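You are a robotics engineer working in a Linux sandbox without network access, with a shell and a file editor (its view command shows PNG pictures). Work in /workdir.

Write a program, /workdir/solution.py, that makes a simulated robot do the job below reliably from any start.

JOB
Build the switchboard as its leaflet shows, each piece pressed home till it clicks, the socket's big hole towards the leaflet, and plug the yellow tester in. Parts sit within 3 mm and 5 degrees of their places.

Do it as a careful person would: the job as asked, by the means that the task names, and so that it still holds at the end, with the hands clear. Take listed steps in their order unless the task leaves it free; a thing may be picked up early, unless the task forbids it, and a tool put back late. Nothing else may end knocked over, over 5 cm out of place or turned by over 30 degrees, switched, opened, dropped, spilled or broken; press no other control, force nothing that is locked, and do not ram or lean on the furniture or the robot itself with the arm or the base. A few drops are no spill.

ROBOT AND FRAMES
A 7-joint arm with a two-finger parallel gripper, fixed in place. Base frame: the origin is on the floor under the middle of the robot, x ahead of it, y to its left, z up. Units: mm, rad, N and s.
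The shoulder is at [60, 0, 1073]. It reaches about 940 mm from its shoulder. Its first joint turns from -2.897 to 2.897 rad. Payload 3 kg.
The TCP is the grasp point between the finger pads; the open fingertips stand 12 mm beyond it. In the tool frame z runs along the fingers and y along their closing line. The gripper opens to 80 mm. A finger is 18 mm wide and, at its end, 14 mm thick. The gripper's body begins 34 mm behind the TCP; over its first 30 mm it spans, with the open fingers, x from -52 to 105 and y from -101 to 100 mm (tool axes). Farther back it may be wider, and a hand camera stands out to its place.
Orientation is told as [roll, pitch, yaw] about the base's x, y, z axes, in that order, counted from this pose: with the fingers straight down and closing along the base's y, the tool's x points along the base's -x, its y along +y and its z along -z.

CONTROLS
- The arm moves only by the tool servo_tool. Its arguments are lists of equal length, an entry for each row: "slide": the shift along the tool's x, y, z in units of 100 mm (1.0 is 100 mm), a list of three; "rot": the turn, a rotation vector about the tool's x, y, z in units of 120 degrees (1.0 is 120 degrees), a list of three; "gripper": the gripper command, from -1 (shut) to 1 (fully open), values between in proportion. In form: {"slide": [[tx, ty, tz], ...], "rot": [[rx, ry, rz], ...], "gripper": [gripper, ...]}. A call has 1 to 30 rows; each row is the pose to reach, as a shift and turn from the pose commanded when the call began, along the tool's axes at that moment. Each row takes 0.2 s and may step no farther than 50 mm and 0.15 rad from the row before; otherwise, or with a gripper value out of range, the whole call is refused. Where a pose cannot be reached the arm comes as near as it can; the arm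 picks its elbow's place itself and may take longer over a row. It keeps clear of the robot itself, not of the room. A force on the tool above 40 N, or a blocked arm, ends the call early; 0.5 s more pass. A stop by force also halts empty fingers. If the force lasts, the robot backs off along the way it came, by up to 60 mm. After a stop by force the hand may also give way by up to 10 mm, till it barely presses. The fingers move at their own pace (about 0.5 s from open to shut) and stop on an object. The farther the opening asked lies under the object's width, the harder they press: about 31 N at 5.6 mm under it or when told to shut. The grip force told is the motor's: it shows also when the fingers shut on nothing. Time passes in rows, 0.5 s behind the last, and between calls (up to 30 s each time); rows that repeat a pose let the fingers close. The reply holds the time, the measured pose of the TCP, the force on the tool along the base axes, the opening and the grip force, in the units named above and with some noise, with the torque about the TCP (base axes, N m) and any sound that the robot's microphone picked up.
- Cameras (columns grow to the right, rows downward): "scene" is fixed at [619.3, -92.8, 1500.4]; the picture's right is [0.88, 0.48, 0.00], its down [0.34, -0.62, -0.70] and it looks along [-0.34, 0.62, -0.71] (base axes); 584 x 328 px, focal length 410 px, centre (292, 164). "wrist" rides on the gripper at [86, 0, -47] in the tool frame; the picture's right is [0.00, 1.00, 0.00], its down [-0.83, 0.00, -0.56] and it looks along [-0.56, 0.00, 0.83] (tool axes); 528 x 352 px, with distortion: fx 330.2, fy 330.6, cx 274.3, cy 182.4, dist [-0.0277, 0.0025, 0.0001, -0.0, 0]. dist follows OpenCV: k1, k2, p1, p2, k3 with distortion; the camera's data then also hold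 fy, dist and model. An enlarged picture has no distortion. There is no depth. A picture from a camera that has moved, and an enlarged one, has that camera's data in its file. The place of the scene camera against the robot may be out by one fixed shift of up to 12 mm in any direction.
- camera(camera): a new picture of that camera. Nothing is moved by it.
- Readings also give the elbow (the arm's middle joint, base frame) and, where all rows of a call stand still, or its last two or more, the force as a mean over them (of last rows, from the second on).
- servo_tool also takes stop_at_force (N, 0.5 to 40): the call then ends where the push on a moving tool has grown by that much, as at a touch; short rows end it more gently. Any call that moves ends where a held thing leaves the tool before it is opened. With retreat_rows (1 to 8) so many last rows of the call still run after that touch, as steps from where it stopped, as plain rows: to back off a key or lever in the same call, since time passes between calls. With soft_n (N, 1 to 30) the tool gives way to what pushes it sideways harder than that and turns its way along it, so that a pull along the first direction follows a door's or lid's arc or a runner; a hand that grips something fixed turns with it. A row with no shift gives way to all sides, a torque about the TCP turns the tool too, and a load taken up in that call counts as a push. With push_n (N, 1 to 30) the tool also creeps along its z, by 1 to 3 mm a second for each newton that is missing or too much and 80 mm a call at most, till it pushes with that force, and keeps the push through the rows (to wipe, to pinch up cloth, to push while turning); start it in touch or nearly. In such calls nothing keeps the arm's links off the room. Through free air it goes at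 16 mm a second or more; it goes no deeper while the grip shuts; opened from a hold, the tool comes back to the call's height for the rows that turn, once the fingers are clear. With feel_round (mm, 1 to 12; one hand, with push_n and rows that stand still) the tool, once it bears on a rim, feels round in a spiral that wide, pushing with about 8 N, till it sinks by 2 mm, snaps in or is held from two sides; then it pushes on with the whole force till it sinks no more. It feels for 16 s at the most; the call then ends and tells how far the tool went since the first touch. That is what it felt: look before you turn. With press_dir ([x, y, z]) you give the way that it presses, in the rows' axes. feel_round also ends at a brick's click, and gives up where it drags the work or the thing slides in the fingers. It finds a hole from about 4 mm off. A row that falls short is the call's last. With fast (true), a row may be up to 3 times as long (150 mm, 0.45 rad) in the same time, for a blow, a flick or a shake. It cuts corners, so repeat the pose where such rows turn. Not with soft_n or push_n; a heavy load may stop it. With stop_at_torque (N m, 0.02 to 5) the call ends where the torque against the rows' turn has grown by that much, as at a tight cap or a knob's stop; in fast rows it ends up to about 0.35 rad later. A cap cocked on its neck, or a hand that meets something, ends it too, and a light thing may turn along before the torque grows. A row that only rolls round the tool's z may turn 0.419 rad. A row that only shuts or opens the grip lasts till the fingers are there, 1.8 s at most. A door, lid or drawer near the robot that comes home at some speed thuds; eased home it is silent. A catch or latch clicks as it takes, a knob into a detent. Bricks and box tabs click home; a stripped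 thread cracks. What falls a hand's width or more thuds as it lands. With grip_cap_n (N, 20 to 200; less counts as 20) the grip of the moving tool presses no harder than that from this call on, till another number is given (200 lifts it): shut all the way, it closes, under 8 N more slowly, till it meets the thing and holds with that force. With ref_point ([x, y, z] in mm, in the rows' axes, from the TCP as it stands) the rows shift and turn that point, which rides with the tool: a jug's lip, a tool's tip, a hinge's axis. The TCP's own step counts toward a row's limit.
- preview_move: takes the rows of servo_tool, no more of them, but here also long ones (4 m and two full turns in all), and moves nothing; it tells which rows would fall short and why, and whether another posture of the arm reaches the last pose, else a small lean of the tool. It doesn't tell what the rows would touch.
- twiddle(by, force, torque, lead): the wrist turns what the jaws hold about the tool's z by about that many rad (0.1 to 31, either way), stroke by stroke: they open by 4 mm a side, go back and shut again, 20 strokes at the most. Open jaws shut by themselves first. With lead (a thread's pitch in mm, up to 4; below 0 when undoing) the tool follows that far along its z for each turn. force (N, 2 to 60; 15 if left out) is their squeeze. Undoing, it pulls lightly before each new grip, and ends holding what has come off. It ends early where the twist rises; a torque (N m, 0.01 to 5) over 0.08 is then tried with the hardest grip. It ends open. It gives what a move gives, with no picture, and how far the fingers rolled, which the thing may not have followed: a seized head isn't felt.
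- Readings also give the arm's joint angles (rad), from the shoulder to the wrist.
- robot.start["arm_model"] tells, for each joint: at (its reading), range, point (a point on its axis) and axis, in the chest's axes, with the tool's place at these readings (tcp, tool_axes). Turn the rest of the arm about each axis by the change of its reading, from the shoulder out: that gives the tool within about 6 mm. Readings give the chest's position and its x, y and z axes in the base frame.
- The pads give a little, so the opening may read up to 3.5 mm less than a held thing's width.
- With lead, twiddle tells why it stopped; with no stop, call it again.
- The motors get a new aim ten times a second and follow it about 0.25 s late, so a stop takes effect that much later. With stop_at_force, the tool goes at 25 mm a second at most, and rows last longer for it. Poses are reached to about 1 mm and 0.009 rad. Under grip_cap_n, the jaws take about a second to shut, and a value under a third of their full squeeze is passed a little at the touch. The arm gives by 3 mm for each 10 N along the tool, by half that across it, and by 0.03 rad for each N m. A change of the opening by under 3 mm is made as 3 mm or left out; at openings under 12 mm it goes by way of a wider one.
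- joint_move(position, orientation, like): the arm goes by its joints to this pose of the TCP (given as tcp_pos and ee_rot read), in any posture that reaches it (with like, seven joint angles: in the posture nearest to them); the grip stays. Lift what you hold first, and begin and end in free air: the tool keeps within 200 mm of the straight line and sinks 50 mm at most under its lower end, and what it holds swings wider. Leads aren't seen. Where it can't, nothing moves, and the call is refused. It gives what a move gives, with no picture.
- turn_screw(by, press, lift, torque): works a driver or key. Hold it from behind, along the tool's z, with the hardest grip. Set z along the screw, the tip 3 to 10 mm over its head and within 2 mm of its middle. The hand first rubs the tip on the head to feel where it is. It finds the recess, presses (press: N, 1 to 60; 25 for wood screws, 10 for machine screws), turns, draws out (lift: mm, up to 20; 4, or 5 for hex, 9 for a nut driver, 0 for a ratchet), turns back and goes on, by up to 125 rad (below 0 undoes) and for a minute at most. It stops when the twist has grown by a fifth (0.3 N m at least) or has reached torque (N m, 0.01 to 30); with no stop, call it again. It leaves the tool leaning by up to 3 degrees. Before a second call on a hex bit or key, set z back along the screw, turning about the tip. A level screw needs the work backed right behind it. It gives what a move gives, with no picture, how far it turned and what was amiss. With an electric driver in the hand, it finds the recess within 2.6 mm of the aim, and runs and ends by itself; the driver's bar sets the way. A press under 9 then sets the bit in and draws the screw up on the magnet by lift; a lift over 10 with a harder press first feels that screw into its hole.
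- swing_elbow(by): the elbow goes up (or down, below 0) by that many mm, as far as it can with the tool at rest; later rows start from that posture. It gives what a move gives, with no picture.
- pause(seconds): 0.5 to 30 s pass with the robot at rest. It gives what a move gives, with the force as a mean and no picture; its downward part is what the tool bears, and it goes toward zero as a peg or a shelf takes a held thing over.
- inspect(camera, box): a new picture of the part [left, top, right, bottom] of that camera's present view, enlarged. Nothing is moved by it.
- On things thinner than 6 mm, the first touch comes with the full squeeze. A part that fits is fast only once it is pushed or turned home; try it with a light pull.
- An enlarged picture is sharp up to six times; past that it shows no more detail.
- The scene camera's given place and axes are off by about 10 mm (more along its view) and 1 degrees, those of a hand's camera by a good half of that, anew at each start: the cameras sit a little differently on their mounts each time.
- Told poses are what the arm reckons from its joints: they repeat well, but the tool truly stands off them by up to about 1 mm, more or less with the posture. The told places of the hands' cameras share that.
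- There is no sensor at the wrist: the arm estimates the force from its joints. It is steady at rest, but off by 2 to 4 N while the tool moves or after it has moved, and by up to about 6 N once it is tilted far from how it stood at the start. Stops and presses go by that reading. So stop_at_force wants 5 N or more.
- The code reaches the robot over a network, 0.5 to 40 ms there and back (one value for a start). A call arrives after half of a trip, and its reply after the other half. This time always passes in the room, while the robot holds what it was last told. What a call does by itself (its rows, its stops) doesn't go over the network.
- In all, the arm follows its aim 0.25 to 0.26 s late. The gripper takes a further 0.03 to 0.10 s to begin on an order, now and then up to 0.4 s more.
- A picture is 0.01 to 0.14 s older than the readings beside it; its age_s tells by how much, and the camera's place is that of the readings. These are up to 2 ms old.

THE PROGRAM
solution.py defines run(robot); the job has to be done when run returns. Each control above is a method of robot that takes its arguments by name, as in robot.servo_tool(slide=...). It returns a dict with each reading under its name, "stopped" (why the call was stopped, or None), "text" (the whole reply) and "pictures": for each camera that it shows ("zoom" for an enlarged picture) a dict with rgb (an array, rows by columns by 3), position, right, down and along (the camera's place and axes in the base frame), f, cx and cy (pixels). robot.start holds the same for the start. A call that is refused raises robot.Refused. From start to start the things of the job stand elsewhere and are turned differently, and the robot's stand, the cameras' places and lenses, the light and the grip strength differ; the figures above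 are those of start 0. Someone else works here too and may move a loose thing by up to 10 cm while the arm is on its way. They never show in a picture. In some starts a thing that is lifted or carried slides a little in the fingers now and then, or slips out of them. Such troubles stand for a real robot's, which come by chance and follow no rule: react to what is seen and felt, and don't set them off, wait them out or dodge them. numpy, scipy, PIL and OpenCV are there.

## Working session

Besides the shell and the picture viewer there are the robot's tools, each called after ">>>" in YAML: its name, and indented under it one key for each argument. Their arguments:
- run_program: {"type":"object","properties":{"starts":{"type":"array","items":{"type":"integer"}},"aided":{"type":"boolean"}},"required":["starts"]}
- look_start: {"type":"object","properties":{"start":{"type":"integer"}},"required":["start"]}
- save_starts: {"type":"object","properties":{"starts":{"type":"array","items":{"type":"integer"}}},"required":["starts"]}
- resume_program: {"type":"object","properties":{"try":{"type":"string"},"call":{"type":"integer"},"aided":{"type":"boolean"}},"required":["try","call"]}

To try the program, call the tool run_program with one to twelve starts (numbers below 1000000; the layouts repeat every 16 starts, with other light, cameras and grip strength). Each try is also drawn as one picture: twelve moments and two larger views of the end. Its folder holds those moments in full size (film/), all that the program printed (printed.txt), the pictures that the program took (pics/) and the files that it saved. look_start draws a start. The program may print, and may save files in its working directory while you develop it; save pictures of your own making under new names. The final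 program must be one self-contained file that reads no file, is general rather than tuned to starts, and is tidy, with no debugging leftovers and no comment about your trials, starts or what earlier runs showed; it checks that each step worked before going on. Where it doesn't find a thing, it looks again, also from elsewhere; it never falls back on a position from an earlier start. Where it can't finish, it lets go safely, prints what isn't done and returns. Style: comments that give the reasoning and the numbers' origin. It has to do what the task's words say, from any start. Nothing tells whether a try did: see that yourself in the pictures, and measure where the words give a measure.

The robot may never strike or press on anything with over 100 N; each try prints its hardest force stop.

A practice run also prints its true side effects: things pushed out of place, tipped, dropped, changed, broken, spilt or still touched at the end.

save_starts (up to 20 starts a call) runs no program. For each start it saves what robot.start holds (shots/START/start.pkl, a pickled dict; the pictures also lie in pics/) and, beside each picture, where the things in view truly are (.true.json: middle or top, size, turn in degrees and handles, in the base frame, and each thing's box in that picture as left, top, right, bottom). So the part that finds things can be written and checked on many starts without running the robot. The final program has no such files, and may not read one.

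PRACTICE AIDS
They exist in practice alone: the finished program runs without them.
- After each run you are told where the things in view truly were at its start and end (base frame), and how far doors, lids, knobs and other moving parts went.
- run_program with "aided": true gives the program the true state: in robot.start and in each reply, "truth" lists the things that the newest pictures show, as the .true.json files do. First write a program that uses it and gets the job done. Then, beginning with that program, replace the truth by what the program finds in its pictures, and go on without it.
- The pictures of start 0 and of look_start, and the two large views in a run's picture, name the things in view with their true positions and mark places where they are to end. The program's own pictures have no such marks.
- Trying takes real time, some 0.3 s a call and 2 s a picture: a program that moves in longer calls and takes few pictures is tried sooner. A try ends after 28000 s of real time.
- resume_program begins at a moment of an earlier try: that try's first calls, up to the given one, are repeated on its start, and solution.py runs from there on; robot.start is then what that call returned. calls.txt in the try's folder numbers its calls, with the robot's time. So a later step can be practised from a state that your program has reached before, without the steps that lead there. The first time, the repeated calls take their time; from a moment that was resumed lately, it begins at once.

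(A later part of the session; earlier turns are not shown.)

```bash
cd /workdir; cat src/c_fit.py src/d2_find.py
```

```text
# ======================================================================
# Fitting shapes to the edges in pictures
# ======================================================================
class Lens:
    """How a camera truly sits and focuses, relative to what is told of it."""

    def __init__(self):
        self.error = np.zeros(7)        # shift, turn (the camera's axes), relative focal length
        self.expected = np.zeros(7)
        self.spread = np.array([6, 6, 8, 0.012, 0.012, 0.012, 0.01])    # as stated: some 6 mm, half a degree

    def freeze(self):
        """After the calibration, about an eighth of the doubt is left."""
        self.expected, self.spread = self.error.copy(), self.spread / 8

    @property
    def offset(self):
        return pose(self.error[:3], rotmat(self.error[3:6]))


class View:
    """One picture without distortion; `screens` are the (shape, pose) pairs of the hand in it."""

    def __init__(self, picture, lens, screens=()):
        self.rgb = np.asarray(picture['rgb'])
        self.smooth = cv2.GaussianBlur(self.rgb.astype(np.float32), (0, 0), 0.9)
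        axes = np.column_stack([picture[k] for k in ('right', 'down', 'along')])
        self.told = pose(picture['position'], Rotation.from_matrix(axes).as_matrix())
        self.told_f = float(picture['f'])
        self.centre = np.array([picture['cx'], picture['cy']], float) - 0.5
        self.size = np.array(self.rgb.shape[1::-1])
        self.lens, self.screens = lens, list(screens)

    @property
    def T(self):
        return self.told @ self.lens.offset

    @property
    def eye(self):
        return self.T[:3, 3]

    @property
    def f(self):
        return self.told_f * (1 + self.lens.error[6])

    def project(self, points):
        c = apply(inv(self.T), points)
        return c[..., :2] / np.maximum(c[..., 2:], 1.0) * self.f + self.centre

    def scale(self, points):
        """Pixels per mm at the points."""
        return self.f / np.maximum(apply(inv(self.T), points)[..., 2], 1.0)

    def shows(self, points, border=0):
        uv = self.project(points)
        return ((uv >= border) & (uv <= self.size - 1 - border)).all(-1)

    def ray(self, uv):
        xy = (np.asarray(uv, float) - self.centre) / self.f
        return unit(np.concatenate([xy, np.ones_like(xy[..., :1])], -1) @ self.T[:3, :3].T)

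    def on_level(self, uv, z):
        """The points at height z that show at the pixels uv."""
        ray = self.ray(uv)
        return self.eye + ray * ((z - self.eye[2]) / np.minimum(ray[..., 2:], -1e-6))


def hidden(points, eye, things):
    """Which points are behind one of the (shape, pose) pairs, seen from the eye."""
    mask = np.zeros(len(points), bool)
    rays = unit(points - eye)
    for shape, T in things:
        middle = apply(T, shape.middle) - eye
        near = ~mask & (np.linalg.norm(np.cross(rays, middle), axis=1) < shape.radius)
        if near.any():
            back = inv(T)
            mask[near] = shape.blocks(apply(back, points[near]), apply(back, eye))
    return mask


def seen_edges(view, shape, T, others=()):
    """Indices of the shape's edge points that the view shows."""
    eye = apply(inv(T), view.eye)
    towards = unit(eye - shape.points)
    face1, face2 = (shape.n1 * towards).sum(1), (shape.n2 * towards).sum(1)
    keep = np.where(shape.sharp, np.maximum(face1, face2) > 0.02, face1 * face2 < 0)
    keep &= np.abs((shape.tangents * towards).sum(1)) < 0.95
    index = np.flatnonzero(keep & view.shows(apply(T, shape.points), 4))
    index = index[~shape.blocks(shape.points[index], eye)]
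    return index[~hidden(apply(T, shape.points[index]), view.eye, list(others) + view.screens)]


def edge_candidates(view, points, halves, reach):
    """Search across each edge piece (middle, half vector) for steps of colour.

    Gives the pixels, the normals, and the offsets (mm) and strengths of the three best steps.
    """
    uv = view.project(points)
    along = view.project(points + halves) - uv
    normal = unit(along[:, ::-1] * [1, -1])
    scale = view.scale(points)
    span = np.maximum(reach * scale, 2.0)
    n = int(np.clip(span.max() * 1.4, 4, 40))
    steps = np.linspace(-1, 1, 2 * n + 1)[None] * (span[:, None] + 1)
    taps = np.linspace(-0.8, 0.8, 5)
    grid = (uv[:, None, None] + steps[:, :, None, None] * normal[:, None, None]
            + taps[None, None, :, None] * along[:, None, None]).astype(np.float32)
    grid = grid.reshape(len(uv), -1, 2)
    profile = cv2.remap(view.smooth, grid[..., 0], grid[..., 1], cv2.INTER_LINEAR,
                        borderMode=cv2.BORDER_REPLICATE).reshape(len(uv), -1, 5, 3).mean(2)
    pitch = (steps[:, 1] - steps[:, 0])[:, None, None]
    slope = np.gradient(profile, axis=1) / pitch / (profile.mean((1, 2), keepdims=True) + 15)
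    grey = slope.mean(2, keepdims=True)
    # A change of hue counts more than one of brightness, which shadows make too.
    strength = np.sqrt(grey[..., 0] ** 2 + 6 * ((slope - grey) ** 2).mean(2))
    left, mid, right = strength[:, :-2], strength[:, 1:-1], strength[:, 2:]
    peaks = np.where((mid > left) & (mid >= right), mid, 0)
    exact = steps[:, 1:-1] + pitch[:, 0] * np.clip(
        0.5 * (right - left) / np.maximum(2 * mid - left - right, 1e-9), -0.5, 0.5)
    best = np.argsort(-peaks, axis=1)[:, :3]
    offsets = np.take_along_axis(exact, best, 1) / scale[:, None]
    return uv, normal, offsets, np.take_along_axis(peaks, best, 1)


class Fit:
    """A shape's pose that is being fitted; `spread` says how far it may stray from the guess
    (mm along and rad about the axes, about the shape's middle). The search may start elsewhere."""

    def __init__(self, shape, guess, spread, axes=np.eye(3), start=None):
        self.shape, self.guess, self.T = shape, guess, guess if start is None else start
        axes = block_diag(axes, axes)
        self.stiffness = axes / np.square(spread) @ axes.T
        self.support = 0.0      # share of the shown edges that lie on a step in the picture
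        self.shown = 0.0        # mm of edge that the pictures show

    def strayed(self):
        return np.r_[apply(self.T, self.shape.middle) - apply(self.guess, self.shape.middle),
                     rotvec(self.T[:3, :3] @ self.guess[:3, :3].T)]

    def nudge(self, step):
        middle = apply(self.T, self.shape.middle)
        self.T = pose(middle + step[:3], rotmat(step[3:])) @ pose(-middle) @ self.T


class Matches:
    """One shape's edge points in one view, with the steps found across them."""
    CLEAR_STEP = 0.02           # relative change per pixel; the grain gives about a quarter of it

    def __init__(self, view, fit, index, reach):
        self.view, self.fit, self.index = view, fit, index
        shape = fit.shape
        points = apply(fit.T, shape.points[index])
        halves = (shape.tangents[index] * shape.lengths[index, None] / 2) @ fit.T[:3, :3].T
        self.uv, self.normal, self.offsets, strength = edge_candidates(view, points, halves, reach)
        self.scale = view.scale(points)
        self.lengths = shape.lengths[index]
        self.clear = strength ** 2 / (strength ** 2 + self.CLEAR_STEP ** 2)
        self.trust = self.clear * np.sqrt(strength / (strength[:, :1] + 1e-9))

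    def residuals(self, width):
        """Distance (mm) to the likeliest step, and its weight."""
        now = self.view.project(apply(self.fit.T, self.fit.shape.points[self.index]))
        gaps = self.offsets - (((now - self.uv) * self.normal).sum(1) / self.scale)[:, None]
        width = np.maximum(width, 0.5 / self.scale)[:, None]
        weights = self.trust / (1 + (gaps / width) ** 2) ** 2
        best = weights.argmax(1)[:, None]
        return np.take_along_axis(gaps, best, 1)[:, 0], np.take_along_axis(weights, best, 1)[:, 0]

    def slopes(self):
        """How the residuals change with the shape's pose and with the lens's error."""
        T = self.view.T
        points = apply(self.fit.T, self.fit.shape.points[self.index])
        c = apply(inv(T), points)
        g = np.column_stack([self.normal, -(self.normal * c[:, :2]).sum(1) / c[:, 2]])
        world = g @ T[:3, :3].T
        arm = points - apply(self.fit.T, self.fit.shape.middle)
        return (np.hstack([world, np.cross(arm, world)]),
                np.column_stack([-g, -np.cross(c, g), (self.normal * c[:, :2]).sum(1)]))


def fit_edges(fits, views, reaches=(3.0, 1.5, 0.8), others=(), lens=None):
    """Move the shapes (and with `lens` the camera's mount) till their edges meet the pictures'.

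    Robust Gauss-Newton; the search across the edges narrows with each entry of `reaches` (mm).
    """
    n = 6 * len(fits)
    matches = []
    for reach in reaches:
        matches = []
        for view, (k, fit) in itertools.product(views, enumerate(fits)):
            rest = [(f.shape, f.T) for f in fits if f is not fit] + list(others)
            index = seen_edges(view, fit.shape, fit.T, rest)
            if len(index) >= 4:
                matches.append((k, Matches(view, fit, index, reach)))
        for width in reach * np.array([1.0, 0.7, 0.5, 0.35, 0.3]):
            H = block_diag(*[f.stiffness for f in fits], np.diag(lens.spread ** -2) if lens else np.eye(7))
            b = -H @ np.concatenate([f.strayed() for f in fits] + [lens.error - lens.expected if lens else np.zeros(7)])
            for k, m in matches:
                gaps, weights = m.residuals(width)
                J = np.zeros((len(gaps), n + 7))
                J[:, 6 * k:6 * k + 6], of_lens = m.slopes()
                if m.view.lens is lens:
                    J[:, n:] = of_lens
                weights = weights * m.lengths / 3 / np.maximum(2 * width, 1 / m.scale) ** 2
                H += J.T @ (J * weights[:, None])
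                b += J.T @ (weights * gaps)
            step = np.linalg.solve(H, b)
            for k, fit in enumerate(fits):
                fit.nudge(step[6 * k:6 * k + 6])
            if lens:
                lens.error += step[n:]
    for k, fit in enumerate(fits):
        own = [m for j, m in matches if j == k]
        fit.shown = sum(m.lengths.sum() for m in own)
        fit.support = sum(m.residuals(0.6)[1] @ m.lengths for m in own) / max(fit.shown, 1)
    return matches


# ======================================================================
# Finding loose parts
# ======================================================================
def resting(shape, R):
    """The shape turned by R, its middle over the origin and its lowest corner at height 0."""
    T = R @ pose(-shape.middle)
    return raised(T, -apply(T, shape.corners)[:, 2].min())


def spun(R, step, period=360):
    return [turn('z', angle) @ R for angle in deg(np.arange(0, period, step))]


LYING = deg(86)         # a module lies on the edges of its plate and its foot
LEVEL, OVERTURNED = np.eye(4), turn('y', np.pi)
MODULE_TURNS = (spun(LEVEL, 12, 180) + spun(turn('y', LYING), 12) + spun(turn('x', LYING), 15)
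                + spun(OVERTURNED, 15, 180))
TURNS = {GRID: spun(LEVEL, 3), COVER: spun(LEVEL, 3, 180), PIN_BLOCK: spun(LEVEL, 10),
         SOCKET: spun(LEVEL, 10) + spun(OVERTURNED, 10, 90)
         + [R for spin in spun(LEVEL, 90) for R in spun(turn('y', LYING) @ spin, 15)]}
KEY_COLOURS = {GRID: ['dark'], COVER: ['brown'], TESTER: ['yellow'], PIN_BLOCK: ['wood'], SOCKET: ['white'],
               LAMP: ['green'], POWER: ['red'], BELL: ['blue'], SWITCH: ['white'], BREAKER: ['orange', 'dark']}


def seeds(shape, colours, evidence, plane, xs, ys):
    """Points of the plane's raster where the views agree on a patch of one of the colours."""
    cell = xs[1] - xs[0]
    for colour in colours:
        total, count = 0.0, 0.5
        for e in evidence:
            flat, valid = level_map(e.view, np.maximum(e.of(LABEL[colour]), 0), plane, xs, ys)
            total, count = total + flat * valid, count + valid
        patch = cv2.GaussianBlur((total / count).astype(np.float32), (0, 0), shape.radius / 3 / cell)
        size = int(shape.radius * 1.3 / cell) | 1
        i, j = np.nonzero((patch == cv2.dilate(patch, np.ones((size, size)))) & (patch > 0.005))
        for k in np.argsort(-patch[i, j])[:4]:
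            if patch[i[k], j[k]] > 0.35 * patch.max():
                yield apply(plane, (xs[j[k]], ys[i[k]], 0))


def resting_guesses(shape, evidence, spot, floor):
    """Slide the shape's pictures, one for each way it may lie on the floor, over the views round the spot."""
    cell, slack, half_height = (3.0, 40, shape.middle[2]) if shape in (GRID, COVER) else (2.0, 11, 14)
    n = int(shape.radius * 1.25 / cell)
    xs = np.arange(-n - slack, n + slack + 1) * cell
    plane = pose((*spot[:2], floor + half_height))
    grid = apply(plane, np.stack([*np.meshgrid(xs[::2], xs[::2]), np.zeros((len(xs[::2]),) * 2)], -1))
    used = sorted({LABEL[s.colour] for s in shape.solids} | {LABEL[colour] for _, colour in shape.marks})
    windows = []
    for e in evidence:
        if e.view.shows(plane[:3, 3], -shape.radius / 2):
            front = hidden(grid.reshape(-1, 3), e.view.eye, e.known).reshape(grid.shape[:2])
            flats = [level_map(e.view, e.of(k), plane, xs, xs) for k in used]
            shown = flats[0][1] & ~front.repeat(2, 0).repeat(2, 1)[:len(xs), :len(xs)]
            window = np.dstack([flat * shown for flat, _ in flats]).astype(np.float32)
            windows.append((np.maximum(window, 0).sum(), e.view.eye - plane[:3, 3], window))
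    found = []
    for R in TURNS.get(shape, MODULE_TURNS) if windows else ():
        T = raised(resting(shape, R), -half_height)
        score = 0.0
        for _, eye, window in sorted(windows, key=lambda w: -w[0])[:4]:
            def pixels(points):
                p = apply(T, points)
                return (eye + (p - eye) * eye[2] / (eye[2] - p[:, 2:]))[:, :2] / cell + n
            image = paint(np.full((2 * n + 1,) * 2, NOTHING, np.uint8), shape, apply(inv(T), eye), pixels)
            template = (image[..., None] == used) * Evidence.WEIGHT[used]
            score = score + cv2.matchTemplate(window, template, cv2.TM_CCORR)
        i, j = np.unravel_index(score.argmax(), score.shape)
        found.append((score[i, j], plane @ shift((j - slack) * cell, (i - slack) * cell) @ T))
    return found


def surface(shape, random, count=160):
    """Random points on the shape's outside, with their normals, labels and the areas they stand for."""
    rows = []
    for solid in shape.solids:
        hull = ConvexHull(solid.corners)
        for (a, b, c), plane in zip(solid.corners[hull.simplices], hull.equations):
            area = np.linalg.norm(np.cross(b - a, c - a)) / 2
            rows += [(*(mix @ [a, b, c]), *plane[:3], LABEL[solid.colour], area / 12)
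                     for mix in random.dirichlet((1, 1, 1), 12)]
    rows = np.array(rows)
    rows = rows[shape.distance(rows[:, :3] + 0.1 * rows[:, 3:6]) > 0]
    weights = rows[:, 7] * Evidence.WEIGHT[rows[:, 6].astype(int)]
    rows = rows[np.searchsorted(np.cumsum(weights), (np.arange(count) + 0.5) / count * weights.sum())]
    return rows[:, :3] - shape.middle, rows[:, 3:6], rows[:, 6].astype(int), weights.sum() / count


def tumbled_guesses(shape, evidence, spot, floor):
    """For a part that may lie anyhow and on anything: random poses round the spot, bred for
    the colours that they explain. Three separate herds guard against a false favourite."""
    random, herds, size, kept = np.random.default_rng(0), 3, 500, 50
    points, normals, own, area = surface(shape, random)
    near = sorted((e for e in evidence if e.view.shows(spot, -20)), key=lambda e: -e.view.scale(spot))[:4]
    # Where a known thing shows, the part may be behind it: that speaks neither for nor against.
    used, layer = np.unique(own, return_inverse=True)
    maps = [np.pad([np.where(e.taken, np.maximum(e.of(k), 0), e.of(k)) for k in used], ((0, 0), (1, 1), (1, 1)))
            for e in near]
    R = Rotation.from_quat(random.normal(size=(herds * size, 4))).as_matrix()
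    if shape in REST_HEIGHT:        # flat things land about level
        R = Rotation.from_euler('xyz', random.uniform(-1, 1, (herds * size, 3)) * (0.5, 0.3, np.pi)).as_matrix()
    p = spot + random.normal(size=(herds * size, 3)) * (15, 15, 12)
    for step in np.geomspace(8, 0.7, 14):
        world = p[:, None] + points @ R.transpose(0, 2, 1)
        sunk = np.maximum(floor - world[..., 2].min(1), 0)
        p[:, 2], world[..., 2] = p[:, 2] + sunk, world[..., 2] + sunk[:, None]
        score = np.zeros(len(p))
        for e, image in zip(near, maps):
            facing = np.maximum(np.einsum('pi,pij->pj', unit(e.view.eye - p), R) @ normals.T, 0)
            uv = np.clip(e.view.project(world) + 1.5, 0, e.view.size + 1).astype(int)
            score += (image[layer, uv[..., 1], uv[..., 0]] * facing).sum(1) * area
        best = np.argsort(-score.reshape(herds, size), axis=1)[:, :kept] + size * np.arange(herds)[:, None]
        found = [(score[k], pose(p[k], R[k]) @ pose(-shape.middle)) for k in best[:, 0]]
        parents = best.repeat(size // kept)
        noise = step * random.normal(size=(len(p), 6)) * (np.arange(len(p)) % (size // kept) > 0)[:, None]
        p = p[parents] + noise[:, :3]
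        R = R[parents] @ Rotation.from_rotvec(noise[:, 3:] / shape.arms).as_matrix()
    return found


class Sighting:
    """A pose fitted to the views' edges, and how well colours and edges bear it out."""
    SPREAD = (8, 8, 5, 0.15, 0.15, 0.2)

    def __init__(self, shape, guess, evidence, spread=SPREAD, reaches=(4, 2, 1), start=None):
        middle = apply(guess, shape.middle)
        evidence = [e for e in evidence if e.view.shows(middle, -shape.radius * e.view.scale(middle) / 2)]
        evidence = sorted(evidence, key=lambda e: -e.view.scale(middle))[:5]
        fit = Fit(shape, guess, spread, start=start)
        if evidence:
            fit_edges([fit], [e.view for e in evidence], reaches, evidence[0].known)
        self.T, self.support = fit.T, fit.support
        self.weight, self.area = np.sum([(0, 0)] + [e.weigh(shape, fit.T) for e in evidence], axis=0)
        self.share = self.weight / (self.area + 100)
        self.score = self.weight * self.support

    @property
    def sound(self):
        """Deep shade spoils the colours, so edges alone will do where nearly all of them fit."""
        return (self.share > 0.3 and self.support > 0.2) or (self.share > -0.1 and self.support > 0.55)

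    @property
    def sure(self):
        return self.share > 0.4 and self.support > 0.35


def alike(A, B, within=8.0):
    distance, angle = apart(A, B)
    return distance < within and angle < 0.3


def find_part(shape, evidence, spots, floor, anyhow):
    """The best sighting of the shape near one of the spots, or None: resting flat on the floor
    or on its rest, and if asked also lying anyhow."""
    searches = [(resting_guesses, floor + REST_HEIGHT.get(shape, 0))] + [(tumbled_guesses, floor)] * anyhow
    tried = []
    for search, level in searches:
        guesses = sorted((g for spot in spots for g in search(shape, evidence, spot, level)), key=lambda g: -g[0])
        best = []
        for score, T in guesses:
            if len(best) < 8 and score > 0.7 * guesses[0][0] and not any(alike(T, other) for other in best):
                best.append(T)
        tried += best
    if shape is COVER:      # it may hang off its rest at either end or side
        tried += [raised(T @ turn(axis, angle), -dz) for T in tried[:1] for dz in (0, 2)
                  for axis, angle in (('x', 0), ('x', 0.07), ('x', -0.07), ('y', 0.04), ('y', -0.04))]
    best = max((Sighting(shape, T, evidence) for T in tried), key=lambda s: (s.sound, s.score), default=None)
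    if best is None:
        return None
    # Parallel edges allow false fits a few mm from the true one; shaking the fit finds the way out.
    for noise in 3 * np.random.default_rng(0).normal(size=(30 * anyhow, 6)):
        if best.support < 0.6:
            shaken = best.T @ pose(shape.middle + noise[:3], rotmat(noise[3:] / shape.arms)) @ pose(-shape.middle)
            best = max(best, Sighting(shape, shaken, evidence), key=lambda s: s.score)
    return rightly_spun(shape, best, evidence)


def rightly_spun(shape, sighting, evidence, spread=Sighting.SPREAD):
    """Only small holes tell a keyed part's spins apart; where none shows, the spin stays as it is."""
    if shape not in (GRID, SOCKET, PIN_BLOCK):
        return sighting
    rivals = [Sighting(shape, sighting.T @ spin, evidence, spread, (2.5, 1.5, 1))
              for spin in spun(LEVEL, 180 if shape is GRID else 90)]
    merit = [rival.support + 0.2 * rival.share for rival in rivals]
    return rivals[np.argmax(merit) if max(merit) > merit[0] + 0.002 else 0]


def find_tester(evidence, spots, floor):
    """The tester may lean on anything, so it is sought in space: first as a yellow ball, then
    its axis, then which end has the pins and how it is spun."""
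    steps = np.arange(-42, 43, 3.0)
    block = np.stack(np.meshgrid(steps, steps, floor + np.arange(14, 100, 3.0)), -1).reshape(-1, 3)
    points = np.vstack([block + spot * [1, 1, 0] for spot in spots])
    votes = np.zeros(len(points))
    for e in evidence:
        shown = np.flatnonzero(e.view.shows(points))
        shown = shown[~hidden(points[shown], e.view.eye, e.known)]
        if len(shown):
            size = int(np.median(e.view.scale(points[shown])) * 1.8 * TESTER_RADIUS)
            u, v = e.view.project(points[shown]).round().astype(int).T
            votes[shown] += cv2.blur(e.of(LABEL['yellow']), (size, size))[v, u] + 0.2
    middle = pose(points[votes.argmax()])
    axes = [R for tilt in deg(np.arange(0, 91, 15)) for R in spun(turn('y', tilt), 15 / max(np.sin(tilt), 0.04))]
    guesses = [middle @ R @ pose(-TESTER_BODY.middle) for R in axes]
    spread = (6, 6, 6, 0.3, 0.3, 0.3)
    bodies = sorted((Sighting(TESTER_BODY, T, evidence, spread, (4, 2)) for T in guesses), key=lambda s: -s.score)
    distinct = [body for k, body in enumerate(bodies[:25])
                if all(abs(body.T[:3, 2] @ other.T[:3, 2]) < np.cos(0.15) for other in bodies[:k])]
    tried = []
    for body, flip in itertools.product(distinct[:3], (LEVEL, shift(z=TESTER_TOP) @ OVERTURNED)):
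        spins = [Sighting(TESTER, body.T @ flip @ spin, evidence, spread, (1.5,)) for spin in spun(LEVEL, 20)]
        tried += sorted(spins, key=lambda s: -s.score)[:2]
    found = [Sighting(TESTER, s.T, evidence, spread, (2.5, 1.5, 1)) for s in tried]
    return max((s for s in found if apply(s.T, TESTER.corners)[:, 2].min() > floor - 4), key=lambda s: s.score, default=None)
```

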